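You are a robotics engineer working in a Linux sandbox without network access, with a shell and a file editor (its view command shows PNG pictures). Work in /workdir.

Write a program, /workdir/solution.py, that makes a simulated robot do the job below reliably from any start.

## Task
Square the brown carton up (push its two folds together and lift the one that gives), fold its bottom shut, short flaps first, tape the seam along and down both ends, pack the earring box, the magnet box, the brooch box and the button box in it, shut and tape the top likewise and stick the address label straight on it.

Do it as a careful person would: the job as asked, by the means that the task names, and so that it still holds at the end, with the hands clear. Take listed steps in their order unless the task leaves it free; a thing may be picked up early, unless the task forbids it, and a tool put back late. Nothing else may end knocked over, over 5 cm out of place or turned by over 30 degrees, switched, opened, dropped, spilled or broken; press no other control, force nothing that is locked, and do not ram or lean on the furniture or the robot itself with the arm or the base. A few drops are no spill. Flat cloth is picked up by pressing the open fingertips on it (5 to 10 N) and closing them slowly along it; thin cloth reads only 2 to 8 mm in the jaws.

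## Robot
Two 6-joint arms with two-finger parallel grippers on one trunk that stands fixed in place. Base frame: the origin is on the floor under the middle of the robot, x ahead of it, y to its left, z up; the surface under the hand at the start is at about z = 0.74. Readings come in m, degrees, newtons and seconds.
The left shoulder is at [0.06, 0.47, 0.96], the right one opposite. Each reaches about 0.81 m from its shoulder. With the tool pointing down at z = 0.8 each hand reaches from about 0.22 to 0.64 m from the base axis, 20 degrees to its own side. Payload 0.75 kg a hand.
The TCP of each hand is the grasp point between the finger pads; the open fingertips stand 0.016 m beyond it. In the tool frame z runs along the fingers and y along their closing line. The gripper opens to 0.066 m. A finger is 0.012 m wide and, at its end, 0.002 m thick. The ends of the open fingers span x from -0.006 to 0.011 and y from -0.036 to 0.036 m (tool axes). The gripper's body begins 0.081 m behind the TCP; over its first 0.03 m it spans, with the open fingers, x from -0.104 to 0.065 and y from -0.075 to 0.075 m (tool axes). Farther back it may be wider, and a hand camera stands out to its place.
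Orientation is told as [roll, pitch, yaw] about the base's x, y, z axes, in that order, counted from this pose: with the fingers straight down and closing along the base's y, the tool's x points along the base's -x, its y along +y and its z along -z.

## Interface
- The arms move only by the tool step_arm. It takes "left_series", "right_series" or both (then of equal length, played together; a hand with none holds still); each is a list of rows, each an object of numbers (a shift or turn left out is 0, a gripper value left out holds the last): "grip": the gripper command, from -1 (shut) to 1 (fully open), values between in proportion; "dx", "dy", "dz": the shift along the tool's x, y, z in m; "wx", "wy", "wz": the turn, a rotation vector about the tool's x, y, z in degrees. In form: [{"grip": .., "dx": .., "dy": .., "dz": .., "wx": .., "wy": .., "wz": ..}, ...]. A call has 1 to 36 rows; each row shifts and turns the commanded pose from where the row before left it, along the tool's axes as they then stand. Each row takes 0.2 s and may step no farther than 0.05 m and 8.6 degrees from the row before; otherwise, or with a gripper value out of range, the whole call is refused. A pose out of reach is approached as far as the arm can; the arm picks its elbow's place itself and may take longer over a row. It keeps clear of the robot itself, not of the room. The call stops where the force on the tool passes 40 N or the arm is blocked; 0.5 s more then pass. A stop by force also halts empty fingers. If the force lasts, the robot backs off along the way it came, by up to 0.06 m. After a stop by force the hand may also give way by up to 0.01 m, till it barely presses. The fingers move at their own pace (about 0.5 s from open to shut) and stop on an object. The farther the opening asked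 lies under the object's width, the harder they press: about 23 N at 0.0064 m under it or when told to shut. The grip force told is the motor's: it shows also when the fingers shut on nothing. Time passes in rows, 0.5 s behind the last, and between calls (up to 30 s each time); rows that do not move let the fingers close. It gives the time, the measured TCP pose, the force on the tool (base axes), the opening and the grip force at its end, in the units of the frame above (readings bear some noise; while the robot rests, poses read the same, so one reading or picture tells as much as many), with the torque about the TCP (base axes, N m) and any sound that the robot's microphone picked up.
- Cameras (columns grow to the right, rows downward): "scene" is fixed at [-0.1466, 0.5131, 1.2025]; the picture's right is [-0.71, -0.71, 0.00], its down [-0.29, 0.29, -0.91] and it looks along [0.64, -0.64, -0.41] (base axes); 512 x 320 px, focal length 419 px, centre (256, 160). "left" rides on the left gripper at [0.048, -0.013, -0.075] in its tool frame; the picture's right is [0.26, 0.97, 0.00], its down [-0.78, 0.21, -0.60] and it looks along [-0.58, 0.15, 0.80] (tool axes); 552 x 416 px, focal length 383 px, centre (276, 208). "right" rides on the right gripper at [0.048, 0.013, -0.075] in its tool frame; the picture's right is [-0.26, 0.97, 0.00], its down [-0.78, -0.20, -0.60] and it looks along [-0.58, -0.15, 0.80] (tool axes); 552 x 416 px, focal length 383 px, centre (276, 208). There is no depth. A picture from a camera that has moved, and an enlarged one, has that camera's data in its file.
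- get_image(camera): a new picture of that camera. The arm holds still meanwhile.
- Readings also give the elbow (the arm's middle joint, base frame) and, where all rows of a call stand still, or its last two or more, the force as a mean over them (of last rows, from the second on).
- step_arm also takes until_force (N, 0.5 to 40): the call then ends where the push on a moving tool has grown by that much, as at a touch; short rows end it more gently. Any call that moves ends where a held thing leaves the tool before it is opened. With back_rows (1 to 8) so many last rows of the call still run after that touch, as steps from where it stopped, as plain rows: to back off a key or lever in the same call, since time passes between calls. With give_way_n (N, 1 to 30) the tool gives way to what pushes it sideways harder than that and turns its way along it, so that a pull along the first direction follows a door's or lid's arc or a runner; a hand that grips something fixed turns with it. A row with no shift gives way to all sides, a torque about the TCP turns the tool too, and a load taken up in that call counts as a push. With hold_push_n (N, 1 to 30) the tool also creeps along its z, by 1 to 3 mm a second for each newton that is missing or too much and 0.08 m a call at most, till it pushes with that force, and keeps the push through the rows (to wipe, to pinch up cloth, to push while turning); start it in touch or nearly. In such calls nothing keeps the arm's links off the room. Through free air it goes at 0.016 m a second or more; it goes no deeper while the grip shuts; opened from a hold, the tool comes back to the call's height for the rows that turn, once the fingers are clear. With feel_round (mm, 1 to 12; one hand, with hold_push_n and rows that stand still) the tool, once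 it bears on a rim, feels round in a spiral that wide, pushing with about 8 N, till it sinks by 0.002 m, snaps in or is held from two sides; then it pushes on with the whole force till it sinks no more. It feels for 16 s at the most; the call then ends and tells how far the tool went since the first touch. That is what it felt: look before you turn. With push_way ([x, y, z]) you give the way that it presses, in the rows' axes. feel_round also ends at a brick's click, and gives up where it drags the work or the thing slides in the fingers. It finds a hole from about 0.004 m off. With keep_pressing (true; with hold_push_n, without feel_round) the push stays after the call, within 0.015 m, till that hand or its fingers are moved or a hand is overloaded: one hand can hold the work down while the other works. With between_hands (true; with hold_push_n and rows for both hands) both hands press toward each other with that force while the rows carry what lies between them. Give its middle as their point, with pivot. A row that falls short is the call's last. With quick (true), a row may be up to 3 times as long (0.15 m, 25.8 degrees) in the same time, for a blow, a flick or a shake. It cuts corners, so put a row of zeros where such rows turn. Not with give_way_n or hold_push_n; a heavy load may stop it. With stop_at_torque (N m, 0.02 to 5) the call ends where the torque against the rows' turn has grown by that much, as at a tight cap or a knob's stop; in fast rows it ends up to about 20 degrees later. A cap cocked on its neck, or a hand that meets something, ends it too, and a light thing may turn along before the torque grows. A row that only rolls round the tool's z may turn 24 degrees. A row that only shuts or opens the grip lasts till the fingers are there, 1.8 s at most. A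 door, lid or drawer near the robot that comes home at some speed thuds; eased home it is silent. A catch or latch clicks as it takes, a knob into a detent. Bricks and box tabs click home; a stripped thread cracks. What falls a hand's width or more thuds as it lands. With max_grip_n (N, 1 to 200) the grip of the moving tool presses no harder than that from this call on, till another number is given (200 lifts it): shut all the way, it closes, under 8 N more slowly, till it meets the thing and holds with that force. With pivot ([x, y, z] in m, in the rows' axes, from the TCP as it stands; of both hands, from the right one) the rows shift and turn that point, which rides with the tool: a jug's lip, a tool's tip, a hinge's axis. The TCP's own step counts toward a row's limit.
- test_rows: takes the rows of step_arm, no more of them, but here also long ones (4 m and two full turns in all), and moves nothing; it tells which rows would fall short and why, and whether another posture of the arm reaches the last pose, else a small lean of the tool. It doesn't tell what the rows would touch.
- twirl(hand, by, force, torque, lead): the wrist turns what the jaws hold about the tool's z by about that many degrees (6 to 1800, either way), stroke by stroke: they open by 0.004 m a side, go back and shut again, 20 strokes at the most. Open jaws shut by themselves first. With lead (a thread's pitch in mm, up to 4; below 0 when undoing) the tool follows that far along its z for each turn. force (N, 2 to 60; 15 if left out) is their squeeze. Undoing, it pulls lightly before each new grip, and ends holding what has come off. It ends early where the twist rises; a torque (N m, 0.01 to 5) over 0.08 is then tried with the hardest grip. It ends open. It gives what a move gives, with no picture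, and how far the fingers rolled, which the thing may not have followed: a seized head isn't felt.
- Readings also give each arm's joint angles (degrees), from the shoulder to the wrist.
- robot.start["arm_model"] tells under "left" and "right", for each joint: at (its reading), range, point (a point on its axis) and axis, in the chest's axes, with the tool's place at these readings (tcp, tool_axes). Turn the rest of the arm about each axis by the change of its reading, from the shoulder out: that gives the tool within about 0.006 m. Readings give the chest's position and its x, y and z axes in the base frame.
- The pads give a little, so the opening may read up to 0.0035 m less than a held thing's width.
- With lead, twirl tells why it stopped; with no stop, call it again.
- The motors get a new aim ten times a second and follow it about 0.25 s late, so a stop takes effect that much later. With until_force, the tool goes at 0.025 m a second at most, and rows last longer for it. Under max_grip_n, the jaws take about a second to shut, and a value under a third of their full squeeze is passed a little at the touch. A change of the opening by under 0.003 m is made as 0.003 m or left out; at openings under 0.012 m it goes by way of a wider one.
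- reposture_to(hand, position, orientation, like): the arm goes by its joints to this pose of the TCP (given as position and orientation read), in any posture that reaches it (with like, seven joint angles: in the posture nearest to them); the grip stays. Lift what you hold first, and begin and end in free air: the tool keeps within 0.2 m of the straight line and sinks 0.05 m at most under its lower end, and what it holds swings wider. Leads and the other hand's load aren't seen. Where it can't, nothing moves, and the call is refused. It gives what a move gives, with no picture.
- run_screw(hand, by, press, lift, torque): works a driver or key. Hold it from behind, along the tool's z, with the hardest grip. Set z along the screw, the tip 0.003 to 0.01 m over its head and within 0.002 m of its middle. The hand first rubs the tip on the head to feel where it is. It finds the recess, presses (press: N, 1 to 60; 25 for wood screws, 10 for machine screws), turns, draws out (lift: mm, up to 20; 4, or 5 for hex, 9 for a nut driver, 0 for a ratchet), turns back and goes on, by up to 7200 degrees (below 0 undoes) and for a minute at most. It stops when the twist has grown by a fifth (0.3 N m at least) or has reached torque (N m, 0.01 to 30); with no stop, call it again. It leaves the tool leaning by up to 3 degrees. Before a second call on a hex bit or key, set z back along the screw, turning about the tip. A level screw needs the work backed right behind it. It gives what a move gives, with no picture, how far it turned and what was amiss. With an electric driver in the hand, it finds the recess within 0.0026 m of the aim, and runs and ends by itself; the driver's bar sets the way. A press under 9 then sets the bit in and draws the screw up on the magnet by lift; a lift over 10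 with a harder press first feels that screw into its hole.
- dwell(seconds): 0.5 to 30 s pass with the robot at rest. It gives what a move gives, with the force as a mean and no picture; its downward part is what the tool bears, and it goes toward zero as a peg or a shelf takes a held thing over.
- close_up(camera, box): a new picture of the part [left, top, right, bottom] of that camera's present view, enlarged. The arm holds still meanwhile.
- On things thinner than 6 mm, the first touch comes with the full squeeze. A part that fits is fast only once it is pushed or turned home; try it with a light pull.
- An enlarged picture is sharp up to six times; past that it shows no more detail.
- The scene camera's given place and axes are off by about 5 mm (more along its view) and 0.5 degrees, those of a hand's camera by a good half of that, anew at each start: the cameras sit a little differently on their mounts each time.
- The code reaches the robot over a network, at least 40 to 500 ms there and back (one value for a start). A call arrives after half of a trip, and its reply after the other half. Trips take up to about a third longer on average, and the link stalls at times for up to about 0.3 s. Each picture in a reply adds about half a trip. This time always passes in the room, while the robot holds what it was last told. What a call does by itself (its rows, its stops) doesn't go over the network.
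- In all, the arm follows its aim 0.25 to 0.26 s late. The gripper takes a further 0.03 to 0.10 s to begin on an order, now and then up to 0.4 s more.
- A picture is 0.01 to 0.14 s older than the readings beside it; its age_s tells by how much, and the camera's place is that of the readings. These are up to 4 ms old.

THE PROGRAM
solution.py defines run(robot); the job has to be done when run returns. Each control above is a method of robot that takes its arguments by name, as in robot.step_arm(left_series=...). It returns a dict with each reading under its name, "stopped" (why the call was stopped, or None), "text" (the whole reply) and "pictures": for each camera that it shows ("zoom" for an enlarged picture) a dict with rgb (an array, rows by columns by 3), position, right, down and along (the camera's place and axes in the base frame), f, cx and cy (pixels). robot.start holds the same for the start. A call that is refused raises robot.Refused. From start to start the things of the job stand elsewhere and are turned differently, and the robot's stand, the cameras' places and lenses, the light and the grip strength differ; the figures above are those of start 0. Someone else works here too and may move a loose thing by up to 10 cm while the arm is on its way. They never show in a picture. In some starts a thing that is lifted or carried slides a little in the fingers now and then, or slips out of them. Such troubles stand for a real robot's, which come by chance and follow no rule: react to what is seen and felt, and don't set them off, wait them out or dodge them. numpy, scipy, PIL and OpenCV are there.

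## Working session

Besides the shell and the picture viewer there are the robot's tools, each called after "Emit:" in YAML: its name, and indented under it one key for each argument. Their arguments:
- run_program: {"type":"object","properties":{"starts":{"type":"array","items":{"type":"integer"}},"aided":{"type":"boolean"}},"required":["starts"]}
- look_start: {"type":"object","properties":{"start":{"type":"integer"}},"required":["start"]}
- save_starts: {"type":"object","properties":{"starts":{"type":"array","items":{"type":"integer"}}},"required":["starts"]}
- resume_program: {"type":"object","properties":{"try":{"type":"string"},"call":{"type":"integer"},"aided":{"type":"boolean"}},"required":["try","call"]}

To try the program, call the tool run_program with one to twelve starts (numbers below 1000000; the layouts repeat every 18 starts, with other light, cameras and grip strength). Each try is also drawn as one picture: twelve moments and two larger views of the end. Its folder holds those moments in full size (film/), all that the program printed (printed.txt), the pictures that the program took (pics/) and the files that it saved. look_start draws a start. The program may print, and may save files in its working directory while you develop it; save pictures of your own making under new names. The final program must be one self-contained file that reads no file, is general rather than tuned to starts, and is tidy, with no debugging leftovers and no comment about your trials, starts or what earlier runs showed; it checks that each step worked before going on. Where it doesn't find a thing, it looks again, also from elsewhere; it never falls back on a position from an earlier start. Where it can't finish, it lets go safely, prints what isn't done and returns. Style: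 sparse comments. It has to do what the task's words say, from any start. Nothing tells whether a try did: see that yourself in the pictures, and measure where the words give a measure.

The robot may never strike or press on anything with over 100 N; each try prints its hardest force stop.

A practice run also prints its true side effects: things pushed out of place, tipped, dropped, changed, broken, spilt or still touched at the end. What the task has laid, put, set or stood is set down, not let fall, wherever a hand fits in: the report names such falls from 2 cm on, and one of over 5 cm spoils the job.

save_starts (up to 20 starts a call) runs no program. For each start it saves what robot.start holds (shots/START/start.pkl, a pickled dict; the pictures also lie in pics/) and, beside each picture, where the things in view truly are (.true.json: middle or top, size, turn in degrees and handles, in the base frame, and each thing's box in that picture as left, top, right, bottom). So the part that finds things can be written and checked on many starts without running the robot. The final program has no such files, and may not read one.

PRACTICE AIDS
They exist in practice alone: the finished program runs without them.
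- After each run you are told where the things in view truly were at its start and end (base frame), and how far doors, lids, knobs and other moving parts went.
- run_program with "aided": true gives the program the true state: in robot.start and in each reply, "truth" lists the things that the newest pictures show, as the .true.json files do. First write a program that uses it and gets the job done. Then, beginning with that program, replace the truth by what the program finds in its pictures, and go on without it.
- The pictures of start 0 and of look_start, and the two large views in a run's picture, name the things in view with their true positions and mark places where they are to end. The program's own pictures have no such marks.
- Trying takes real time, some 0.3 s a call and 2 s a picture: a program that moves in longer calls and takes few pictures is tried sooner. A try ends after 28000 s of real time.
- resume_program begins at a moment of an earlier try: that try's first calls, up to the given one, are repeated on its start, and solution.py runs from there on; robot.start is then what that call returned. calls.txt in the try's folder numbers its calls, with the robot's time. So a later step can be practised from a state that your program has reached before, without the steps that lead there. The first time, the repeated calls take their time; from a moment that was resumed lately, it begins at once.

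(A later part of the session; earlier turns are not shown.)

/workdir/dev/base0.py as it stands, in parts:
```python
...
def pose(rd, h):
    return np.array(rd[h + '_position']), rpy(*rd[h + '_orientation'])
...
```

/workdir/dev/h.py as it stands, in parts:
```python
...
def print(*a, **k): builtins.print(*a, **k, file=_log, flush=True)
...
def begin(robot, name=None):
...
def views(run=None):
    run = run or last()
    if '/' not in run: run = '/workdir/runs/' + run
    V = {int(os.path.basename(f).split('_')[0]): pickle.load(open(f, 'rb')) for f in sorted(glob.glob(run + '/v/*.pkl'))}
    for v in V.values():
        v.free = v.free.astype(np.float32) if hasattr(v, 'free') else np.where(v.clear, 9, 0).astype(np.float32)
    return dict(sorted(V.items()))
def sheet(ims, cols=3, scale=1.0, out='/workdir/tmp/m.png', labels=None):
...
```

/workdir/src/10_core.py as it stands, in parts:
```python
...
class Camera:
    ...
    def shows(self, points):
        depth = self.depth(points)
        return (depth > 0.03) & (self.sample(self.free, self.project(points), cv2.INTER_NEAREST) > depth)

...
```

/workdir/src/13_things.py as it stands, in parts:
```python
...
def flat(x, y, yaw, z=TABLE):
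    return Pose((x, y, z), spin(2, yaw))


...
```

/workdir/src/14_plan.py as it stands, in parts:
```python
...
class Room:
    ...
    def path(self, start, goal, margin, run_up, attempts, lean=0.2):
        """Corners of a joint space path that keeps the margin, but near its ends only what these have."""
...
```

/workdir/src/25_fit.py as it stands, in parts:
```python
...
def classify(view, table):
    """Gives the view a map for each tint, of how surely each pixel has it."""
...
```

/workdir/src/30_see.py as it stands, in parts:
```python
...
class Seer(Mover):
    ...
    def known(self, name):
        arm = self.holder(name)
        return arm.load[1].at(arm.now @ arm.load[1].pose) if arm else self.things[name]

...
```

Emit:
run_program:
  starts: [46,47,48,49,50,51,52,53,54,55]
  aided: true

```text
start 46: the program ran to its end; ended at 135 s after 76 calls; force stops 0; side effects: none; picture: runs/087_start46/film.png
truly, at the start (base frame, m): brown carton middle [0.399, -0.156, 0.742], turned -89.0 degrees; earring box middle [0.544, 0.218, 0.753], turned -89.0 degrees; brown carton inside top [0.357, -0.157, 0.818], turned -89.0 degrees; magnet box middle [0.528, 0.126, 0.755], turned -165.0 degrees; brooch box middle [0.593, -0.025, 0.752], turned 81.0 degrees; button box middle [0.39, 0.041, 0.754], turned -48.0 degrees; address label middle [0.642, 0.103, 0.815], turned -71.0 degrees; brown carton back wall middle [0.402, -0.306, 0.751], turned to 178.0 degrees (shut 90.0, open 0.0); brown carton left wall middle [0.398, -0.126, 0.748], turned to 2.0 degrees (shut 90.0, open 0.0); brown carton back top flap middle [0.489, -0.304, 0.751], turned to 0.0 degrees (shut 90.0, open 0.0); brown carton back bottom flap middle [0.316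, -0.308, 0.751], turned to 0.0 degrees (shut 90.0, open 0.0); brown carton right wall middle [0.403, -0.336, 0.744], turned to 2.0 degrees (shut 90.0, open 0.0); brown carton front top flap middle [0.485, -0.154, 0.742], turned to 0.0 degrees (shut 90.0, open 0.0); brown carton front bottom flap middle [0.313, -0.158, 0.742], turned to 0.0 degrees (shut 90.0, open 0.0); brown carton left top flap middle [0.481, -0.124, 0.748], turned to 0.0 degrees (shut 90.0, open 0.0); brown carton left bottom flap middle [0.316, -0.128, 0.748], turned to 0.0 degrees (shut 90.0, open 0.0)
truly, at the end (base frame, m): earring box middle [0.544, 0.218, 0.753], turned -89.0 degrees; brown carton inside top [0.338, -0.153, 0.819], turned -91.0 degrees; magnet box middle [0.528, 0.126, 0.755], turned -165.0 degrees; brooch box middle [0.593, -0.025, 0.752], turned 81.0 degrees; button box middle [0.39, 0.041, 0.754], turned -48.0 degrees; address label middle [0.642, 0.103, 0.815], turned -71.0 degrees; red tape gun middle [0.664, -0.313, 0.769], turned 97.0 degrees; carton leaflet middle [0.804, -0.271, 0.873], turned -90.0 degrees; brown carton back top flap middle [0.463, -0.306, 0.751], turned to 0.9 degrees (shut 90.0, open 0.0); brown carton front top flap middle [0.467, -0.156, 0.743], turned to 0.7 degrees (shut 90.0, open 0.0); brown carton right top flap middle [0.458, -0.336, 0.744], turned to -0.5 degrees (shut 90.0, open 0.0); brown carton left top flap middle [0.463, -0.126, 0.749], turned to -0.3 degrees (shut 90.0, open 0.0); toadstool stem middle [0.396, 0.416, 0.768], turned -90.0 degrees; corner log middle [0.396, 0.46, 0.779], turned -90.0 degrees; corner log middle [0.396, 0.504, 0.779], turned -90.0 degrees; toadstool stem middle [0.444, 0.416, 0.768], turned -90.0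 degrees
truly, parts that move: brown carton back wall turns from 90 (shut) to 0 (open) degrees: 178 at the start, 178 to 178 on the way, 178 at the end; brown carton left wall turns from 90 (shut) to 0 (open) degrees: 2 at the start, 2 to 2 on the way, 2 at the end; brown carton back top flap turns from 90 (shut) to 0 (open) degrees: 0 at the start, 0 to 0.9 on the way, 0.9 at the end; brown carton back bottom flap turns from 90 (shut) to 0 (open) degrees: 0 at the start, 0 to 0 on the way, 0 at the end; brown carton right wall turns from 90 (shut) to 0 (open) degrees: 2 at the start, 2 to 2 on the way, 2 at the end; brown carton front top flap turns from 90 (shut) to 0 (open) degrees: 0 at the start, 0 to 0.7 on the way, 0.7 at the end; brown carton front bottom flap turns from 90 (shut) to 0 (open) degrees: 0 at the start, 0 to 0 on the way, 0 at the end; brown carton left top flap turns from 90 (shut) to 0 (open) degrees: 0 at the start, -0.3 to 0 on the way, -0.3 at the end

start 47: the program ran to its end; ended at 234 s after 90 calls; force stops 0; side effects: none; picture: runs/087_start47/film.png
truly, at the start (base frame, m): earring box middle [0.338, 0.158, 0.753], turned -170.0 degrees; brown carton inside top [0.368, -0.058, 0.818], turned -79.0 degrees; magnet box middle [0.457, 0.178, 0.755], turned 155.0 degrees; brooch box middle [0.365, 0.278, 0.752], turned -105.0 degrees; button box middle [0.512, 0.394, 0.754], turned -104.0 degrees; address label middle [0.595, 0.212, 0.815], turned -69.0 degrees; label feeder middle [0.619, 0.222, 0.777], turned -69.0 degrees; brown carton left bottom flap middle [0.322, -0.036, 0.748], turned to 0.0 degrees (shut 90.0, open 0.0); brown carton left wall middle [0.404, -0.021, 0.748], turned to 2.0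 degrees (shut 90.0, open 0.0); brown carton front bottom flap middle [0.324, -0.066, 0.742], turned to 0.0 degrees (shut 90.0, open 0.0); brown carton left top flap middle [0.485, -0.005, 0.748], turned to 0.0 degrees (shut 90.0, open 0.0); brown carton front top flap middle [0.494, -0.034, 0.742], turned to 0.0 degrees (shut 90.0, open 0.0); brown carton back bottom flap middle [0.351, -0.213, 0.751], turned to 0.0 degrees (shut 90.0, open 0.0); brown carton back wall middle [0.436, -0.198, 0.751], turned to 178.0 degrees (shut 90.0, open 0.0); brown carton right bottom flap middle [0.361, -0.242, 0.744], turned to -0.0 degrees (shut 90.0, open 0.0); toadstool cap middle [0.51, 0.525, 0.749], turned 90.0 degrees
truly, at the end (base frame, m): earring box middle [0.338, 0.158, 0.753], turned -170.0 degrees; brown carton inside top [0.368, -0.058, 0.818], turned -79.0 degrees; magnet box middle [0.457, 0.178, 0.755], turned 155.0 degrees; brooch box middle [0.365, 0.278, 0.752], turned -105.0 degrees; button box middle [0.512, 0.394, 0.754], turned -104.0 degrees; address label middle [0.595, 0.212, 0.815], turned -69.0 degrees; brown carton right wall middle [0.442, -0.227, 0.744], turned to 2.0 degrees (shut 90.0, open 0.0); brown carton right top flap middle [0.523, -0.212, 0.744], turned to -0.0 degrees (shut 90.0, open 0.0); brown carton back wall middle [0.436, -0.198, 0.751], turned to 178.0 degrees (shut 90.0, open 0.0); red tape gun middle [0.644, -0.417, 0.767], turned 180.0 degrees; brown carton right bottom flap middle [0.361, -0.242, 0.744], turned to -0.0 degrees (shut 90.0, open 0.0); brown carton back top flap middle [0.521, -0.182, 0.751], turned to 0.0 degrees (shut 90.0, open 0.0); brown carton back bottom flap middle [0.351, -0.213, 0.751], turned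 to 0.0 degrees (shut 90.0, open 0.0); carton leaflet middle [0.7, -0.098, 0.873], turned -87.0 degrees; toadstool stem middle [0.346, 0.566, 0.768], turned -90.0 degrees; brown carton front top flap middle [0.494, -0.034, 0.742], turned to 0.0 degrees (shut 90.0, open 0.0)
truly, parts that move: brown carton left bottom flap turns from 90 (shut) to 0 (open) degrees: 0 at the start, 0 to 0 on the way, 0 at the end; brown carton left wall turns from 90 (shut) to 0 (open) degrees: 2 at the start, 2 to 2 on the way, 2 at the end; brown carton front bottom flap turns from 90 (shut) to 0 (open) degrees: 0 at the start, 0 to 0 on the way, 0 at the end; brown carton left top flap turns from 90 (shut) to 0 (open) degrees: 0 at the start, 0 to 0 on the way, 0 at the end; brown carton front top flap turns from 90 (shut) to 0 (open) degrees: 0 at the start, 0 to 0 on the way, 0 at the end; brown carton back bottom flap turns from 90 (shut) to 0 (open) degrees: 0 at the start, 0 to 0 on the way, 0 at the end; brown carton back wall turns from 90 (shut) to 0 (open) degrees: 178 at the start, 178 to 178 on the way, 178 at the end; brown carton right bottom flap turns from 90 (shut) to 0 (open) degrees: -0 at the start, -0 to -0 on the way, -0 at the end

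start 48: the program ran to its end; ended at 188 s after 75 calls; force stops 0; side effects: none; picture: runs/087_start48/film.png
truly, at the start (base frame, m): brown carton middle [0.374, -0.123, 0.742], turned -82.0 degrees; earring box middle [0.315, 0.07, 0.753], turned -178.0 degrees; brown carton inside top [0.333, -0.129, 0.818], turned -82.0 degrees; magnet box middle [0.425, 0.1, 0.755], turned -18.0 degrees; brooch box middle [0.524, 0.059, 0.752], turned -79.0 degrees; button box middle [0.386, 0.204, 0.754], turned -86.0 degrees; address label middle [0.551, 0.201, 0.815], turned -105.0 degrees; brown carton left bottom flap middle [0.289, -0.104, 0.748], turned to 0.0 degrees (shut 90.0, open 0.0); brown carton left wall middle [0.37, -0.093, 0.748], turned to 2.0 degrees (shut 90.0, open 0.0); brown carton front bottom flap middle [0.289, -0.135, 0.742], turned to 0.0 degrees (shut 90.0, open 0.0); brown carton left top flap middle [0.452, -0.082, 0.748], turned to 0.0 degrees (shut 90.0, open 0.0); brown carton front top flap middle [0.46, -0.112, 0.742], turned to 0.0 degrees (shut 90.0, open 0.0); brown carton back bottom flap middle [0.309, -0.283, 0.751], turned to 0.0 degrees (shut 90.0, open 0.0); brown carton back wall middle [0.394, -0.272, 0.751], turned to 178.0 degrees (shut 90.0, open 0.0); brown carton right bottom flap middle [0.316, -0.313, 0.744], turned to -0.0 degrees (shut 90.0, open 0.0); brown carton right wall middle [0.398, -0.302, 0.744], turned to 2.0 degrees (shut 90.0, open 0.0)
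truly, at the end (base frame, m): earring box middle [0.315, 0.07, 0.753], turned -178.0 degrees; brown carton inside top [0.333, -0.128, 0.818], turned -82.0 degrees; magnet box middle [0.425, 0.1, 0.755], turned -18.0 degrees; brooch box middle [0.524, 0.059, 0.752], turned -79.0 degrees; button box middle [0.386, 0.204, 0.754], turned -86.0 degrees; brown carton left wall middle [0.371, -0.093, 0.748], turned to 2.0 degrees (shut 90.0, open 0.0); brown carton front top flap middle [0.46, -0.111, 0.742], turned to 0.3 degrees (shut 90.0, open 0.0); brown carton back wall middle [0.395, -0.271, 0.751], turned to 178.0 degrees (shut 90.0, open 0.0); brown carton left top flap middle [0.453, -0.082, 0.748], turned to 0.1 degrees (shut 90.0, open 0.0); brown carton back top flap middle [0.48, -0.26, 0.751], turned to 0.4 degrees (shut 90.0, open 0.0); red tape gun middle [0.549, -0.497, 0.789], turned 93.0 degrees; brown carton front bottom flap middle [0.289, -0.134, 0.742], turned to 0.1 degrees (shut 90.0, open 0.0); brown carton left bottom flap middle [0.289, -0.103, 0.748], turned to 0.2 degrees (shut 90.0, open 0.0); brown carton right wall middle [0.398, -0.301, 0.744], turned to 2.0 degrees (shut 90.0, open 0.0); brown carton right top flap middle [0.48, -0.29, 0.744], turned to -0.0 degrees (shut 90.0, open 0.0); brown carton back bottom flap middle [0.309, -0.282, 0.751], turned to 0.3 degrees (shut 90.0, open 0.0)
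truly, parts that move: brown carton left bottom flap turns from 90 (shut) to 0 (open) degrees: 0 at the start, 0 to 0.2 on the way, 0.2 at the end; brown carton left wall turns from 90 (shut) to 0 (open) degrees: 2 at the start, 2 to 2 on the way, 2 at the end; brown carton front bottom flap turns from 90 (shut) to 0 (open) degrees: 0 at the start, 0 to 0.1 on the way, 0.1 at the end; brown carton left top flap turns from 90 (shut) to 0 (open) degrees: 0 at the start, 0 to 0.1 on the way, 0.1 at the end; brown carton front top flap turns from 90 (shut) to 0 (open) degrees: 0 at the start, 0 to 0.3 on the way, 0.3 at the end; brown carton back bottom flap turns from 90 (shut) to 0 (open) degrees: 0 at the start, 0 to 0.3 on the way, 0.3 at the end; brown carton back wall turns from 90 (shut) to 0 (open) degrees: 178 at the start, 178 to 178 on the way, 178 at the end; brown carton right bottom flap turns from 90 (shut) to 0 (open) degrees: -0 at the start, -0 to -0 on the way, -0 at the end

start 49: the program ran to its end; ended at 106 s after 57 calls; force stops 0; side effects: none; picture: runs/087_start49/film.png
truly, at the start (base frame, m): brown carton middle [0.43, -0.111, 0.742], turned -90.0 degrees; earring box middle [0.453, 0.294, 0.753], turned 125.0 degrees; brown carton inside top [0.388, -0.111, 0.818], turned -90.0 degrees; magnet box middle [0.326, 0.18, 0.755], turned -27.0 degrees; brooch box middle [0.451, 0.141, 0.752], turned -177.0 degrees; button box middle [0.336, 0.277, 0.754], turned 90.0 degrees; address label middle [0.57, 0.144, 0.815], turned -90.0 degrees; brown carton left bottom flap middle [0.348, -0.081, 0.748], turned to 0.0 degrees (shut 90.0, open 0.0); brown carton front bottom flap middle [0.344, -0.111, 0.742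], turned to 0.0 degrees (shut 90.0, open 0.0); brown carton left wall middle [0.43, -0.081, 0.748], turned to 2.0 degrees (shut 90.0, open 0.0); brown carton back bottom flap middle [0.344, -0.261, 0.751], turned to 0.0 degrees (shut 90.0, open 0.0); brown carton back wall middle [0.43, -0.261, 0.751], turned to 178.0 degrees (shut 90.0, open 0.0); brown carton left top flap middle [0.512, -0.081, 0.748], turned to 0.0 degrees (shut 90.0, open 0.0); brown carton right bottom flap middle [0.348, -0.291, 0.744], turned to -0.0 degrees (shut 90.0, open 0.0); brown carton front top flap middle [0.516, -0.111, 0.742], turned to 0.0 degrees (shut 90.0, open 0.0); brown carton right wall middle [0.43, -0.291, 0.744], turned to 2.0 degrees (shut 90.0, open 0.0)
truly, at the end (base frame, m): earring box middle [0.453, 0.294, 0.753], turned 125.0 degrees; brown carton inside top [0.386, -0.106, 0.819], turned -95.0 degrees; magnet box middle [0.326, 0.18, 0.755], turned -27.0 degrees; brooch box middle [0.451, 0.141, 0.752], turned -177.0 degrees; button box middle [0.336, 0.277, 0.754], turned 90.0 degrees; address label middle [0.57, 0.144, 0.815], turned -90.0 degrees; red tape gun middle [0.612, -0.351, 0.769], turned 101.0 degrees; brown carton right top flap middle [0.495, -0.296, 0.744], turned to -0.1 degrees (shut 90.0, open 0.0); brown carton back top flap middle [0.501, -0.266, 0.751], turned to 0.6 degrees (shut 90.0, open 0.0); brown carton right wall middle [0.413, -0.289, 0.744], turned to 2.0 degrees (shut 90.0, open 0.0); brown carton back wall middle [0.415, -0.259, 0.751], turned to 178.0 degrees (shut 90.0, open 0.0); toadstool stem middle [0.346, 0.466, 0.768], turned -90.0 degrees; corner log middle [0.346, 0.51, 0.779], turned -90.0 degrees; toadstool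 stem middle [0.394, 0.466, 0.768], turned -90.0 degrees; corner log middle [0.394, 0.51, 0.779], turned -90.0 degrees; brown carton right bottom flap middle [0.331, -0.282, 0.745], turned to 0.2 degrees (shut 90.0, open 0.0)
truly, parts that move: brown carton left bottom flap turns from 90 (shut) to 0 (open) degrees: 0 at the start, 0 to 0 on the way, 0 at the end; brown carton front bottom flap turns from 90 (shut) to 0 (open) degrees: 0 at the start, 0 to 0 on the way, 0 at the end; brown carton left wall turns from 90 (shut) to 0 (open) degrees: 2 at the start, 2 to 2 on the way, 2 at the end; brown carton back bottom flap turns from 90 (shut) to 0 (open) degrees: 0 at the start, 0 to 0 on the way, 0 at the end; brown carton back wall turns from 90 (shut) to 0 (open) degrees: 178 at the start, 178 to 178 on the way, 178 at the end; brown carton left top flap turns from 90 (shut) to 0 (open) degrees: 0 at the start, 0 to 0 on the way, 0 at the end; brown carton right bottom flap turns from 90 (shut) to 0 (open) degrees: -0 at the start, -0 to 0.2 on the way, 0.2 at the end; brown carton front top flap turns from 90 (shut) to 0 (open) degrees: 0 at the start, 0 to 0 on the way, 0 at the end

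start 50: the program ran to its end; ended at 159 s after 83 calls; force stops 0; side effects: none; picture: runs/087_start50/film.png
truly, at the start (base frame, m): brown carton middle [0.414, -0.161, 0.742], turned -85.0 degrees; earring box middle [0.3, 0.119, 0.753], turned 178.0 degrees; brown carton inside top [0.372, -0.165, 0.818], turned -85.0 degrees; magnet box middle [0.315, 0.235, 0.755], turned -115.0 degrees; brooch box middle [0.449, 0.022, 0.752], turned -26.0 degrees; button box middle [0.422, 0.128, 0.754], turned 142.0 degrees; address label middle [0.545, 0.095, 0.815], turned -88.0 degrees; brown carton left bottom flap middle [0.329, -0.139, 0.748], turned to 0.0 degrees (shut 90.0, open 0.0); brown carton front bottom flap middle [0.328, -0.169, 0.742], turned to 0.0 degrees (shut 90.0, open 0.0); brown carton left wall middle [0.411, -0.131, 0.748], turned to 2.0 degrees (shut 90.0, open 0.0); brown carton back bottom flap middle [0.343, -0.318, 0.751], turned to 0.0 degrees (shut 90.0, open 0.0); brown carton left top flap middle [0.493, -0.123, 0.748], turned to 0.0 degrees (shut 90.0, open 0.0); label feeder middle [0.571, 0.096, 0.777], turned -88.0 degrees; brown carton front top flap middle [0.5, -0.153, 0.742], turned to 0.0 degrees (shut 90.0, open 0.0); brown carton back wall middle [0.429, -0.31, 0.751], turned to 178.0 degrees (shut 90.0, open 0.0); brown carton right bottom flap middle [0.349, -0.348, 0.744], turned to -0.0 degrees (shut 90.0, open 0.0)
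truly, at the end (base frame, m): earring box middle [0.3, 0.119, 0.753], turned 178.0 degrees; brown carton inside top [0.37, -0.165, 0.822], turned -85.0 degrees; magnet box middle [0.315, 0.235, 0.755], turned -115.0 degrees; brooch box middle [0.449, 0.022, 0.752], turned -26.0 degrees; button box middle [0.422, 0.128, 0.754], turned 142.0 degrees; address label middle [0.545, 0.095, 0.815], turned -88.0 degrees; brown carton left top flap middle [0.491, -0.122, 0.753], turned to -0.3 degrees (shut 90.0, open 0.0); label feeder middle [0.571, 0.096, 0.777], turned -88.0 degrees; brown carton front top flap middle [0.498, -0.152, 0.746], turned to 0.6 degrees (shut 90.0, open 0.0); brown carton left wall middle [0.409, -0.129, 0.753], turned to 2.0 degrees (shut 90.0, open 0.0)
truly, parts that move: brown carton left bottom flap turns from 90 (shut) to 0 (open) degrees: 0 at the start, 0 to 0.2 on the way, 0.2 at the end; brown carton front bottom flap turns from 90 (shut) to 0 (open) degrees: 0 at the start, 0 to 0.2 on the way, 0.2 at the end; brown carton left wall turns from 90 (shut) to 0 (open) degrees: 2 at the start, 2 to 2 on the way, 2 at the end; brown carton back bottom flap turns from 90 (shut) to 0 (open) degrees: 0 at the start, 0 to 0.1 on the way, 0.1 at the end; brown carton left top flap turns from 90 (shut) to 0 (open) degrees: 0 at the start, -0.3 to 0 on the way, -0.3 at the end; brown carton front top flap turns from 90 (shut) to 0 (open) degrees: 0 at the start, 0 to 0.6 on the way, 0.6 at the end; brown carton back wall turns from 90 (shut) to 0 (open) degrees: 178 at the start, 178 to 178 on the way, 178 at the end; brown carton right bottom flap turns from 90 (shut) to 0 (open) degrees: -0 at the start, -0 to 0.1 on the way, 0.1 at the end

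start 51: the program ran to its end; ended at 191 s after 84 calls; force stops 0; side effects: none; picture: runs/087_start51/film.png
truly, at the start (base frame, m): brown carton middle [0.48, -0.061, 0.742], turned -90.0 degrees; earring box middle [0.337, 0.339, 0.753], turned 143.0 degrees; brown carton inside top [0.438, -0.061, 0.818], turned -90.0 degrees; magnet box middle [0.482, 0.235, 0.755], turned 79.0 degrees; brooch box middle [0.4, 0.157, 0.752], turned -179.0 degrees; button box middle [0.498, 0.111, 0.754], turned 36.0 degrees; address label middle [0.62, 0.194, 0.815], turned -90.0 degrees; brown carton left bottom flap middle [0.398, -0.031, 0.748], turned to 0.0 degrees (shut 90.0, open 0.0); brown carton front bottom flap middle [0.394, -0.061, 0.742], turned to 0.0 degrees (shut 90.0, open 0.0); brown carton left wall middle [0.48, -0.031, 0.748], turned to 2.0 degrees (shut 90.0, open 0.0); brown carton back bottom flap middle [0.394, -0.211, 0.751], turned to 0.0 degrees (shut 90.0, open 0.0); brown carton right bottom flap middle [0.398, -0.241, 0.744], turned to -0.0 degrees (shut 90.0, open 0.0); brown carton back wall middle [0.48, -0.211, 0.751], turned to 178.0 degrees (shut 90.0, open 0.0); brown carton left top flap middle [0.562, -0.031, 0.748], turned to 0.0 degrees (shut 90.0, open 0.0); brown carton right wall middle [0.48, -0.241, 0.744], turned to 2.0 degrees (shut 90.0, open 0.0); brown carton front top flap middle [0.566, -0.061, 0.742], turned to 0.0 degrees (shut 90.0, open 0.0)
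truly, at the end (base frame, m): earring box middle [0.337, 0.339, 0.753], turned 143.0 degrees; brown carton inside top [0.437, -0.057, 0.818], turned -91.0 degrees; magnet box middle [0.482, 0.235, 0.755], turned 79.0 degrees; brooch box middle [0.4, 0.157, 0.752], turned -179.0 degrees; button box middle [0.498, 0.111, 0.754], turned 36.0 degrees; address label middle [0.62, 0.194, 0.815], turned -90.0 degrees; red tape gun middle [0.609, -0.387, 0.789], turned 139.0 degrees; brown carton left wall middle [0.48, -0.027, 0.748], turned to 2.0 degrees (shut 90.0, open 0.0); brown carton front bottom flap middle [0.393, -0.056, 0.742], turned to 0.2 degrees (shut 90.0, open 0.0); brown carton back wall middle [0.478, -0.207, 0.751], turned to 178.0 degrees (shut 90.0, open 0.0); brown carton left bottom flap middle [0.397, -0.026, 0.748], turned to 0.2 degrees (shut 90.0, open 0.0); brown carton back bottom flap middle [0.391, -0.206, 0.751], turned to 0.0 degrees (shut 90.0, open 0.0); brown carton right wall middle [0.477, -0.238, 0.744], turned to 2.0 degrees (shut 90.0, open 0.0); brown carton front top flap middle [0.566, -0.058, 0.742], turned to 0.6 degrees (shut 90.0, open 0.0); brown carton left top flap middle [0.562, -0.028, 0.749], turned to -0.4 degrees (shut 90.0, open 0.0); brown carton right bottom flap middle [0.395, -0.237, 0.745], turned to 0.2 degrees (shut 90.0, open 0.0)
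truly, parts that move: brown carton left bottom flap turns from 90 (shut) to 0 (open) degrees: 0 at the start, 0 to 0.2 on the way, 0.2 at the end; brown carton front bottom flap turns from 90 (shut) to 0 (open) degrees: 0 at the start, 0 to 0.2 on the way, 0.2 at the end; brown carton left wall turns from 90 (shut) to 0 (open) degrees: 2 at the start, 2 to 2 on the way, 2 at the end; brown carton back bottom flap turns from 90 (shut) to 0 (open) degrees: 0 at the start, 0 to 0 on the way, 0 at the end; brown carton right bottom flap turns from 90 (shut) to 0 (open) degrees: -0 at the start, -0 to 0.2 on the way, 0.2 at the end; brown carton back wall turns from 90 (shut) to 0 (open) degrees: 178 at the start, 178 to 178 on the way, 178 at the end; brown carton left top flap turns from 90 (shut) to 0 (open) degrees: 0 at the start, -0.4 to 0 on the way, -0.4 at the end; brown carton right wall turns from 90 (shut) to 0 (open) degrees: 2 at the start, 2 to 2 on the way, 2 at the end

start 52: the program ran to its end; ended at 187 s after 85 calls; force stops 0; side effects: none; picture: runs/087_start52/film.png
truly, at the start (base frame, m): earring box middle [0.35, 0.101, 0.753], turned 33.0 degrees; brown carton inside top [0.337, -0.081, 0.818], turned -97.0 degrees; magnet box middle [0.327, 0.217, 0.755], turned -82.0 degrees; brooch box middle [0.47, 0.165, 0.752], turned 54.0 degrees; button box middle [0.446, 0.275, 0.754], turned -67.0 degrees; address label middle [0.59, 0.217, 0.815], turned -108.0 degrees; brown carton left wall middle [0.382, -0.056, 0.748], turned to 2.0 degrees (shut 90.0, open 0.0); brown carton left bottom flap middle [0.3, -0.046, 0.748], turned to 0.0 degrees (shut 90.0, open 0.0); brown carton front bottom flap middle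 [0.293, -0.075, 0.742], turned to 0.0 degrees (shut 90.0, open 0.0); brown carton back wall middle [0.36, -0.235, 0.751], turned to 178.0 degrees (shut 90.0, open 0.0); brown carton back bottom flap middle [0.274, -0.224, 0.751], turned to 0.0 degrees (shut 90.0, open 0.0); brown carton left top flap middle [0.464, -0.066, 0.748], turned to 0.0 degrees (shut 90.0, open 0.0); brown carton front top flap middle [0.464, -0.097, 0.742], turned to 0.0 degrees (shut 90.0, open 0.0); brown carton right wall middle [0.356, -0.265, 0.744], turned to 2.0 degrees (shut 90.0, open 0.0); brown carton right bottom flap middle [0.275, -0.255, 0.744], turned to -0.0 degrees (shut 90.0, open 0.0); brown carton back top flap middle [0.446, -0.245, 0.751], turned to 0.0 degrees (shut 90.0, open 0.0)
truly, at the end (base frame, m): earring box middle [0.35, 0.101, 0.753], turned 33.0 degrees; brown carton inside top [0.333, -0.071, 0.818], turned -100.0 degrees; magnet box middle [0.327, 0.217, 0.755], turned -82.0 degrees; brooch box middle [0.47, 0.165, 0.752], turned 54.0 degrees; button box middle [0.446, 0.275, 0.754], turned -67.0 degrees; address label middle [0.59, 0.217, 0.815], turned -108.0 degrees; brown carton left top flap middle [0.461, -0.064, 0.749], turned to -0.8 degrees (shut 90.0, open 0.0); brown carton front top flap middle [0.46, -0.094, 0.742], turned to 0.9 degrees (shut 90.0, open 0.0); brown carton left wall middle [0.38, -0.049, 0.748], turned to 2.0 degrees (shut 90.0, open 0.0); red tape gun middle [0.606, -0.331, 0.789], turned 136.0 degrees; carton leaflet middle [0.717, -0.099, 0.873], turned -86.0 degrees; brown carton right top flap middle [0.424, -0.271, 0.744], turned to -0.1 degrees (shut 90.0, open 0.0); brown carton back top flap middle [0.433, -0.242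, 0.751], turned to -0.0 degrees (shut 90.0, open 0.0); brown carton left bottom flap middle [0.299, -0.035, 0.748], turned to -0.1 degrees (shut 90.0, open 0.0); brown carton front bottom flap middle [0.29, -0.064, 0.742], turned to 0.3 degrees (shut 90.0, open 0.0); brown carton right wall middle [0.343, -0.256, 0.744], turned to 2.0 degrees (shut 90.0, open 0.0)
truly, parts that move: brown carton left wall turns from 90 (shut) to 0 (open) degrees: 2 at the start, 2 to 2 on the way, 2 at the end; brown carton left bottom flap turns from 90 (shut) to 0 (open) degrees: 0 at the start, -0.1 to 0 on the way, -0.1 at the end; brown carton front bottom flap turns from 90 (shut) to 0 (open) degrees: 0 at the start, 0 to 0.3 on the way, 0.3 at the end; brown carton back wall turns from 90 (shut) to 0 (open) degrees: 178 at the start, 178 to 178 on the way, 178 at the end; brown carton back bottom flap turns from 90 (shut) to 0 (open) degrees: 0 at the start, 0 to 0.2 on the way, 0.2 at the end; brown carton left top flap turns from 90 (shut) to 0 (open) degrees: 0 at the start, -0.8 to 0 on the way, -0.8 at the end; brown carton front top flap turns from 90 (shut) to 0 (open) degrees: 0 at the start, 0 to 0.9 on the way, 0.9 at the end; brown carton right wall turns from 90 (shut) to 0 (open) degrees: 2 at the start, 2 to 2 on the way, 2 at the end

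start 53: the program crashed; ended at 125 s after 66 calls; force stops 0; side effects: none; picture: runs/087_start53/film.png
truly, at the start (base frame, m): brown carton middle [0.395, -0.163, 0.742], turned -91.0 degrees; earring box middle [0.325, 0.188, 0.753], turned -99.0 degrees; brown carton inside top [0.353, -0.163, 0.818], turned -91.0 degrees; magnet box middle [0.344, 0.031, 0.755], turned -8.0 degrees; brooch box middle [0.449, 0.06, 0.752], turned 69.0 degrees; button box middle [0.442, 0.158, 0.754], turned 34.0 degrees; address label middle [0.585, 0.13, 0.815], turned -117.0 degrees; brown carton back wall middle [0.393, -0.313, 0.751], turned to 178.0 degrees (shut 90.0, open 0.0); brown carton back bottom flap middle [0.307, -0.312, 0.751], turned to 0.0 degrees (shut 90.0, open 0.0); label feeder middle [0.608, 0.119, 0.777], turned -117.0 degrees; brown carton left wall middle [0.395, -0.133, 0.748], turned to 2.0 degrees (shut 90.0, open 0.0); brown carton back top flap middle [0.48, -0.314, 0.751], turned to 0.0 degrees (shut 90.0, open 0.0); brown carton front bottom flap middle [0.308, -0.162, 0.742], turned to 0.0 degrees (shut 90.0, open 0.0); brown carton left bottom flap middle [0.313, -0.132, 0.748], turned to 0.0 degrees (shut 90.0, open 0.0); brown carton front top flap middle [0.481, -0.164, 0.742], turned to 0.0 degrees (shut 90.0, open 0.0); brown carton left top flap middle [0.477, -0.134, 0.748], turned to 0.0 degrees (shut 90.0, open 0.0)
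truly, at the end (base frame, m): earring box middle [0.325, 0.188, 0.753], turned -99.0 degrees; magnet box middle [0.344, 0.031, 0.755], turned -8.0 degrees; brooch box middle [0.449, 0.06, 0.752], turned 69.0 degrees; button box middle [0.442, 0.158, 0.754], turned 34.0 degrees; address label middle [0.585, 0.131, 0.815], turned -117.0 degrees; carton leaflet middle [0.44, -0.169, 0.884], turned 163.0 degrees; red tape gun middle [0.724, -0.309, 0.789], turned -124.0 degrees; light switch rocker middle [0.834, -0.5, 1.193], turned to 7.0 degrees (shut -7.0, open 7.0); brown carton back top flap middle [0.463, -0.305, 0.751], turned to 0.5 degrees (shut 90.0, open 0.0); brown carton back wall middle [0.377, -0.312, 0.751], turned to 178.0 degrees (shut 90.0, open 0.0); brown carton front top flap middle [0.451, -0.155, 0.742], turned to 0.0 degrees (shut 90.0, open 0.0); brown carton left top flap middle [0.445, -0.126, 0.748], turned to 0.4 degrees (shut 90.0, open 0.0); brown carton left wall middle [0.363, -0.132, 0.748], turned to 2.0 degrees (shut 90.0, open 0.0); brown carton back bottom flap middle [0.291, -0.319, 0.751], turned to 0.3 degrees (shut 90.0, open 0.0)
truly, parts that move: brown carton back wall turns from 90 (shut) to 0 (open) degrees: 178 at the start, 178 to 178 on the way, 178 at the end; brown carton back bottom flap turns from 90 (shut) to 0 (open) degrees: 0 at the start, 0 to 0.4 on the way, 0.3 at the end; brown carton left wall turns from 90 (shut) to 0 (open) degrees: 2 at the start, 2 to 2 on the way, 2 at the end; brown carton back top flap turns from 90 (shut) to 0 (open) degrees: 0 at the start, -0.1 to 0.8 on the way, 0.5 at the end; brown carton front bottom flap turns from 90 (shut) to 0 (open) degrees: 0 at the start, 0 to 0.2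 on the way, 0.2 at the end; brown carton left bottom flap turns from 90 (shut) to 0 (open) degrees: 0 at the start, 0 to 0 on the way, 0 at the end; brown carton front top flap turns from 90 (shut) to 0 (open) degrees: 0 at the start, 0 to 0.4 on the way, 0 at the end; brown carton left top flap turns from 90 (shut) to 0 (open) degrees: 0 at the start, -1 to 0.4 on the way, 0.4 at the end
Traceback (most recent call last):
  File "solution.py", line 7, in run
    let_fall(g, rng); mark(g, f'fell{k}_{tag_of()}')
    ~~~~~~~~^^^^^^^^
  File "/workdir/dev/t.py", line 190, in let_fall
    g.grip('right', 0.04, rest=4); g.grip('right', 0.0, rest=2)
    ~~~~~~^^^^^^^^^^^^^^^^^^^^^^^
  File "m.py", line 466, in grip
    self.play({hand: [self.arms[hand].q]}, grip=value, rest=rest, **options)
    ~~~~~~~~~^^^^^^^^^^^^^^^^^^^^^^^^^^^^^^^^^^^^^^^^^^^^^^^^^^^^^^^^^^^^^^^
  File "m.py", line 462, in play
    raise (Trouble if reply['stopped'] else Strayed)('a move stopped short: ' + (reply['stopped'] or 'out of reach'))
m.Strayed: a move stopped short: out of reach

start 54: the program ran to its end; ended at 176 s after 88 calls; force stops 0; side effects: none; picture: runs/087_start54/film.png
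truly, at the start (base frame, m): brown carton middle [0.439, -0.115, 0.742], turned -90.0 degrees; earring box middle [0.343, 0.064, 0.753], turned 35.0 degrees; brown carton inside top [0.397, -0.115, 0.818], turned -90.0 degrees; magnet box middle [0.44, 0.181, 0.755], turned -123.0 degrees; brooch box middle [0.465, 0.057, 0.752], turned 2.0 degrees; button box middle [0.318, 0.231, 0.754], turned -91.0 degrees; address label middle [0.595, 0.182, 0.815], turned -108.0 degrees; brown carton left bottom flap middle [0.357, -0.085, 0.748], turned to 0.0 degrees (shut 90.0, open 0.0); brown carton front bottom flap middle [0.353, -0.115, 0.742], turned to 0.0 degrees (shut 90.0, open 0.0); brown carton left wall middle [0.439, -0.085, 0.748], turned to 2.0 degrees (shut 90.0, open 0.0); brown carton back bottom flap middle [0.353, -0.265, 0.751], turned to 0.0 degrees (shut 90.0, open 0.0); brown carton back wall middle [0.439, -0.265, 0.751], turned to 178.0 degrees (shut 90.0, open 0.0); brown carton right bottom flap middle [0.357, -0.295, 0.744], turned to -0.0 degrees (shut 90.0, open 0.0); brown carton left top flap middle [0.522, -0.085, 0.748], turned to 0.0 degrees (shut 90.0, open 0.0); label feeder middle [0.62, 0.174, 0.777], turned -108.0 degrees; brown carton front top flap middle [0.526, -0.115, 0.742], turned to 0.0 degrees (shut 90.0, open 0.0)
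truly, at the end (base frame, m): earring box middle [0.343, 0.064, 0.753], turned 35.0 degrees; brown carton inside top [0.396, -0.115, 0.818], turned -90.0 degrees; magnet box middle [0.44, 0.181, 0.755], turned -123.0 degrees; brooch box middle [0.465, 0.057, 0.752], turned 2.0 degrees; button box middle [0.318, 0.231, 0.754], turned -91.0 degrees; address label middle [0.595, 0.182, 0.815], turned -108.0 degrees; red tape gun middle [0.49, -0.558, 0.787], turned 78.0 degrees; toadstool stem middle [0.346, 0.466, 0.768], turned -90.0 degrees; corner log middle [0.346, 0.51, 0.779], turned -90.0 degrees; toadstool stem middle [0.394, 0.466, 0.768], turned -90.0 degrees; corner log middle [0.394, 0.51, 0.779], turned -90.0 degrees; corner log middle [0.346, 0.554, 0.779], turned -90.0 degrees; corner log middle [0.394, 0.554, 0.779], turned -90.0 degrees; toadstool cap middle [0.51, 0.425, 0.749], turned 90.0 degrees; toadstool cap middle [0.51, 0.495, 0.749], turned 90.0 degrees; cat figure middle [0.559, 0.55, 0.766], turned -96.0 degrees
truly, parts that move: brown carton left bottom flap turns from 90 (shut) to 0 (open) degrees: 0 at the start, 0 to 0 on the way, 0 at the end; brown carton front bottom flap turns from 90 (shut) to 0 (open) degrees: 0 at the start, 0 to 0 on the way, 0 at the end; brown carton left wall turns from 90 (shut) to 0 (open) degrees: 2 at the start, 2 to 2 on the way, 2 at the end; brown carton back bottom flap turns from 90 (shut) to 0 (open) degrees: 0 at the start, 0 to 0 on the way, 0 at the end; brown carton back wall turns from 90 (shut) to 0 (open) degrees: 178 at the start, 178 to 178 on the way, 178 at the end; brown carton right bottom flap turns from 90 (shut) to 0 (open) degrees: -0 at the start, -0 to 0.1 on the way, 0.1 at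 the end; brown carton left top flap turns from 90 (shut) to 0 (open) degrees: 0 at the start, 0 to 0 on the way, 0 at the end; brown carton front top flap turns from 90 (shut) to 0 (open) degrees: 0 at the start, 0 to 0 on the way, 0 at the end

start 55: the program ran to its end; ended at 165 s after 84 calls; force stops 0; side effects: none; picture: runs/087_start55/film.png
truly, at the start (base frame, m): brown carton middle [0.426, -0.021, 0.742], turned -97.0 degrees; earring box middle [0.309, 0.33, 0.753], turned -161.0 degrees; brown carton inside top [0.384, -0.016, 0.818], turned -97.0 degrees; magnet box middle [0.361, 0.175, 0.755], turned -72.0 degrees; brooch box middle [0.467, 0.209, 0.752], turned 169.0 degrees; button box middle [0.445, 0.318, 0.754], turned 4.0 degrees; address label middle [0.568, 0.21, 0.815], turned -76.0 degrees; brown carton back bottom flap middle [0.323, -0.16, 0.751], turned to 0.0 degrees (shut 90.0, open 0.0); brown carton front bottom flap middle [0.34, -0.011, 0.742], turned to 0.0 degrees (shut 90.0, open 0.0); brown carton left bottom flap middle [0.348, 0.018, 0.748], turned to 0.0 degrees (shut 90.0, open 0.0); brown carton back wall middle [0.409, -0.17, 0.751], turned to 178.0 degrees (shut 90.0, open 0.0); brown carton left wall middle [0.43, 0.009, 0.748], turned to 2.0 degrees (shut 90.0, open 0.0); label feeder middle [0.593, 0.216, 0.777], turned -76.0 degrees; brown carton left top flap middle [0.511, -0.001, 0.748], turned to 0.0 degrees (shut 90.0, open 0.0); brown carton back top flap middle [0.495, -0.18, 0.751], turned to 0.0 degrees (shut 90.0, open 0.0); brown carton front top flap middle [0.512, -0.031, 0.742], turned to 0.0 degrees (shut 90.0, open 0.0)
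truly, at the end (base frame, m): brown carton middle [0.416, -0.014, 0.745], turned -97.0 degrees; earring box middle [0.309, 0.33, 0.753], turned -161.0 degrees; brown carton inside top [0.374, -0.012, 0.822], turned -97.0 degrees; magnet box middle [0.361, 0.175, 0.755], turned -72.0 degrees; brooch box middle [0.467, 0.209, 0.752], turned 169.0 degrees; button box middle [0.445, 0.318, 0.754], turned 4.0 degrees; address label middle [0.568, 0.21, 0.815], turned -76.0 degrees; brown carton back wall middle [0.399, -0.163, 0.749], turned to 178.0 degrees (shut 90.0, open 0.0); red tape gun middle [0.511, -0.288, 0.774], turned 121.0 degrees; brown carton back top flap middle [0.485, -0.173, 0.749], turned to 0.4 degrees (shut 90.0, open 0.0); brown carton right wall middle [0.395, -0.193, 0.742], turned to 2.0 degrees (shut 90.0, open 0.0); brown carton right top flap middle [0.477, -0.202, 0.742], turned to -0.0 degrees (shut 90.0, open 0.0); brown carton back bottom flap middle [0.313, -0.154, 0.75], turned to -0.3 degrees (shut 90.0, open 0.0); brown carton right bottom flap middle [0.313, -0.184, 0.742], turned to 0.3 degrees (shut 90.0, open 0.0); brown carton front top flap middle [0.502, -0.024, 0.746], turned to 0.7 degrees (shut 90.0, open 0.0); brown carton left wall middle [0.419, 0.015, 0.753], turned to 2.0 degrees (shut 90.0, open 0.0)
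truly, parts that move: brown carton back bottom flap turns from 90 (shut) to 0 (open) degrees: 0 at the start, -0.3 to 0 on the way, -0.3 at the end; brown carton front bottom flap turns from 90 (shut) to 0 (open) degrees: 0 at the start, 0 to 0.9 on the way, 0.9 at the end; brown carton left bottom flap turns from 90 (shut) to 0 (open) degrees: 0 at the start, -0.7 to 0 on the way, -0.7 at the end; brown carton back wall turns from 90 (shut) to 0 (open) degrees: 178 at the start, 178 to 178 on the way, 178 at the end; brown carton left wall turns from 90 (shut) to 0 (open) degrees: 2 at the start, 2 to 2 on the way, 2 at the end; brown carton left top flap turns from 90 (shut) to 0 (open) degrees: 0 at the start, -0.4 to 0 on the way, -0.4 at the end; brown carton back top flap turns from 90 (shut) to 0 (open) degrees: 0 at the start, 0 to 0.4 on the way, 0.4 at the end; brown carton front top flap turns from 90 (shut) to 0 (open) degrees: 0 at the start, 0 to 0.7 on the way, 0.7 at the end
```

```bash
cd /workdir; for s in 46 47 48 49 50 51 52 53 54 55; do echo "-- $s"; grep -E "DROP|TRUE|TROUBLE|NO GRIP| obs " runs/087_start$s/log.txt | cut -c1-190; done
```

```text
-- 46
DROP 36 40 [521,-226,1117] yaw 103
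   obs #53-58 gun [608,-234,771] yaw 90 d103 a0.81/203 s1.2 err [0,0,1] -0.6 1s
   TRUE fell  [609,-233,770] yaw 91.0 tilt 0 handle [20,-93,0] mine [608,-234,771] yaw 90 [0,1,100] home [495,-528,771]
DROP 7 24 [568,-209,915] yaw 106
   obs #74-75 gun [659,-314,772] yaw 96 d117 a0.82/103 s1.4 err [-1,0,1] -0.7 0s
   TRUE fell  [660,-314,771] yaw 97.0 tilt 0 handle [29,-91,0] mine [659,-314,772] yaw 96 [0,0,100] home [495,-528,771]
NO GRIP
-- 47
DROP 24 31 [562,-358,1033] yaw -65
   obs #54-80 gun [564,-358,775] yaw -65 d0 a0.24/170 s3.3 err [-78,57,1] 25.2 11s
TROUBLE 80 find_load Trouble('the gun is not to be seen')
   TRUE fell  [642,-415,774] yaw 180.0 tilt 176 handle [93,-18,-5] mine [564,-358,775] yaw -65 [0,0,100] home [493,-411,775]
-- 48
DROP 18 37 [523,-360,956] yaw 79
   obs #53-65 gun [550,-494,801] yaw 93 d148 a0.55/360 s1.0 err [-1,3,14] -0.4 6s
   TRUE fell OLD [552,-496,787] yaw 93.0 tilt 90 handle [6,-93,-17] mine [550,-494,801] yaw 93 [-100,-4,0] home [514,-531,767]
-- 49
DROP 16 34 [515,-339,948] yaw 88
   obs #55-56 gun [625,-352,769] yaw 101 d142 a0.88/105 s1.5 err [0,0,0] 0.0 0s
   TRUE fell  [625,-352,769] yaw 101.0 tilt 0 handle [36,-88,0] mine [625,-352,769] yaw 101 [0,0,100] home [477,-543,770]
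NO GRIP
-- 50
DROP 29 36 [522,-253,1083] yaw 123
   obs #54-57 gun [533,-265,779] yaw 71 d144 a0.73/212 s1.4 err [1,2,-4] 0.2 1s
   TRUE fell  [532,-267,783] yaw 70.0 tilt 1 handle [-14,-94,0] mine [533,-265,779] yaw 71 [-1,0,100] home [450,-515,770]
DROP 30 35 [528,-280,1117] yaw 136
   obs #72-73 gun [588,-360,773] yaw 96 d146 a0.57/107 s1.8 no truth 0s
   TRUE fell OLD [526,-280,1120] yaw 175.0 tilt 87 handle [-5,14,93] mine [588,-360,773] yaw 96 [0,-1,100] home [450,-515,770]
-- 51
DROP 32 34 [523,-237,1069] yaw -34
   obs #53-76 gun [523,-237,773] yaw -27 d0 a0.19/167 s2.9 err [-94,145,-21] 13.3 12s
TROUBLE 76 find_load Trouble('the gun is not to be seen')
   TRUE fell  [617,-382,794] yaw 139.0 tilt 90 handle [72,-61,-16] mine [523,-237,773] yaw -27 [0,0,100] home [522,-486,773]
-- 52
DROP 23 35 [509,-270,1034] yaw 115
   obs #54-77 gun [510,-269,769] yaw 114 d0 a0.35/322 s1.5 err [-95,69,-19] -21.0 11s
TROUBLE 77 find_load Trouble('the gun is not to be seen')
   TRUE fell  [605,-338,788] yaw 136.0 tilt 90 handle [66,-66,-17] mine [510,-269,769] yaw 114 [0,0,100] home [434,-491,769]
-- 53
DROP 6 37 [520,-471,932] yaw 27
   obs #53-54 gun [579,-510,769] yaw 66 d144 a0.81/114 s1.2 err [-3,0,-1] -0.3 0s
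   TRUE fell  [582,-510,770] yaw 65.0 tilt 1 handle [-22,-92,-2] mine [579,-510,769] yaw 66 [0,-1,100] home [495,-523,768]
DROP 26 35 [553,-306,1051] yaw 146
-- 54
DROP 12 34 [544,-368,932] yaw 72
   obs #53-78 gun [546,-366,767] yaw 71 d0 a0.34/176 s4.7 err [42,186,-19] -7.6 10s
TROUBLE 78 find_load Trouble('the gun is not to be seen')
   TRUE fell  [505,-552,785] yaw 78.0 tilt 90 handle [-17,-90,-23] mine [546,-366,767] yaw 71 [0,0,100] home [524,-547,767]
-- 55
DROP 35 42 [506,-249,1094] yaw 114
   obs #53-76 gun [508,-248,772] yaw 113 d0 a0.05/157 s7.3 err [0,43,-5] -7.7 11s
TROUBLE 76 find_load Trouble('the gun is not to be seen')
   TRUE fell  [507,-291,777] yaw 121.0 tilt 174 handle [32,-89,-11] mine [508,-248,772] yaw 113 [0,0,100] home [491,-443,772]
```

```bash
cd /workdir && cat > tmp/fg.py <<'E'
import sys; sys.path.insert(0,'/workdir/dev')
from t import *
CASES = {46: ('fell1', 74, 75), 47: ('fell0', 54, 80), 48: ('fell0', 53, 65), 49: ('fell0', 55, 56), 51: ('fell0', 53, 76), 52: ('fell0', 54, 77), 54: ('fell0', 53, 78), 55: ('fell0', 53, 76)}
def case(s):
    ck, a, b = CASES[s]; g = begin(None, f'{ck}_{s}'); V = views(f'087_start{s}')
    t = [v.truth['red tape gun'] for n, v in V.items() if 'red tape gun' in v.truth][-1]
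    g.things['gun'] = th = g.known('gun'); g.right.load = None; th.pose = flat(*th.pose.p[:2], th.yaw, g.gun_home.p[2])
    return g, [classify(v, g.tables[v.name]) for n, v in V.items() if a <= n <= b], g.gauge @ vec(*t['centre']), g.gauge @ vec(*t['handles'][0]), t
if __name__ == '__main__':
    ims = []
    for s in (47, 51, 52, 54):
        g, V, c, h, t = case(s); print(s, [(v.n, v.name[0], bool(v.shows(c[None])[0])) for v in V])
        ims += V[:5]
    sheet([cv2.resize(v.rgb, (320, 240)) for v in ims], 5, labels=[f'{v.n} {v.name}' for v in ims])
E
python3 tmp/fg.py
```

```text
47 [(54, 's', True), (57, 'r', True), (58, 's', True), (62, 'r', True), (63, 's', True), (65, 'r', True), (66, 's', True), (68, 'r', True), (69, 's', True), (71, 'r', True), (72, 's', True), (74, 'r', True), (75, 's', True), (79, 'r', True), (80, 's', True)]
51 [(53, 's', True), (55, 'l', True), (56, 's', True), (59, 'r', True), (60, 's', True), (62, 'r', True), (63, 's', True), (65, 'l', True), (66, 'r', False), (67, 's', True), (69, 'r', True), (70, 's', True), (72, 'r', False), (73, 's', True), (75, 'r', True), (76, 's', True)]
52 [(54, 's', True), (57, 'r', False), (58, 's', True), (60, 'r', True), (61, 's', True), (63, 'r', True), (64, 's', True), (66, 'r', False), (67, 's', True), (69, 'l', True), (70, 's', True), (72, 'r', True), (73, 's', False), (76, 'l', True), (77, 's', False)]
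54 [(53, 'r', False), (54, 's', True), (57, 'r', True), (58, 's', True), (60, 'r', True), (61, 's', True), (63, 'r', True), (64, 's', True), (66, 'r', True), (67, 's', True), (70, 'r', True), (71, 's', True), (73, 'r', True), (74, 's', True), (77, 'r', False), (78, 's', True)]
```

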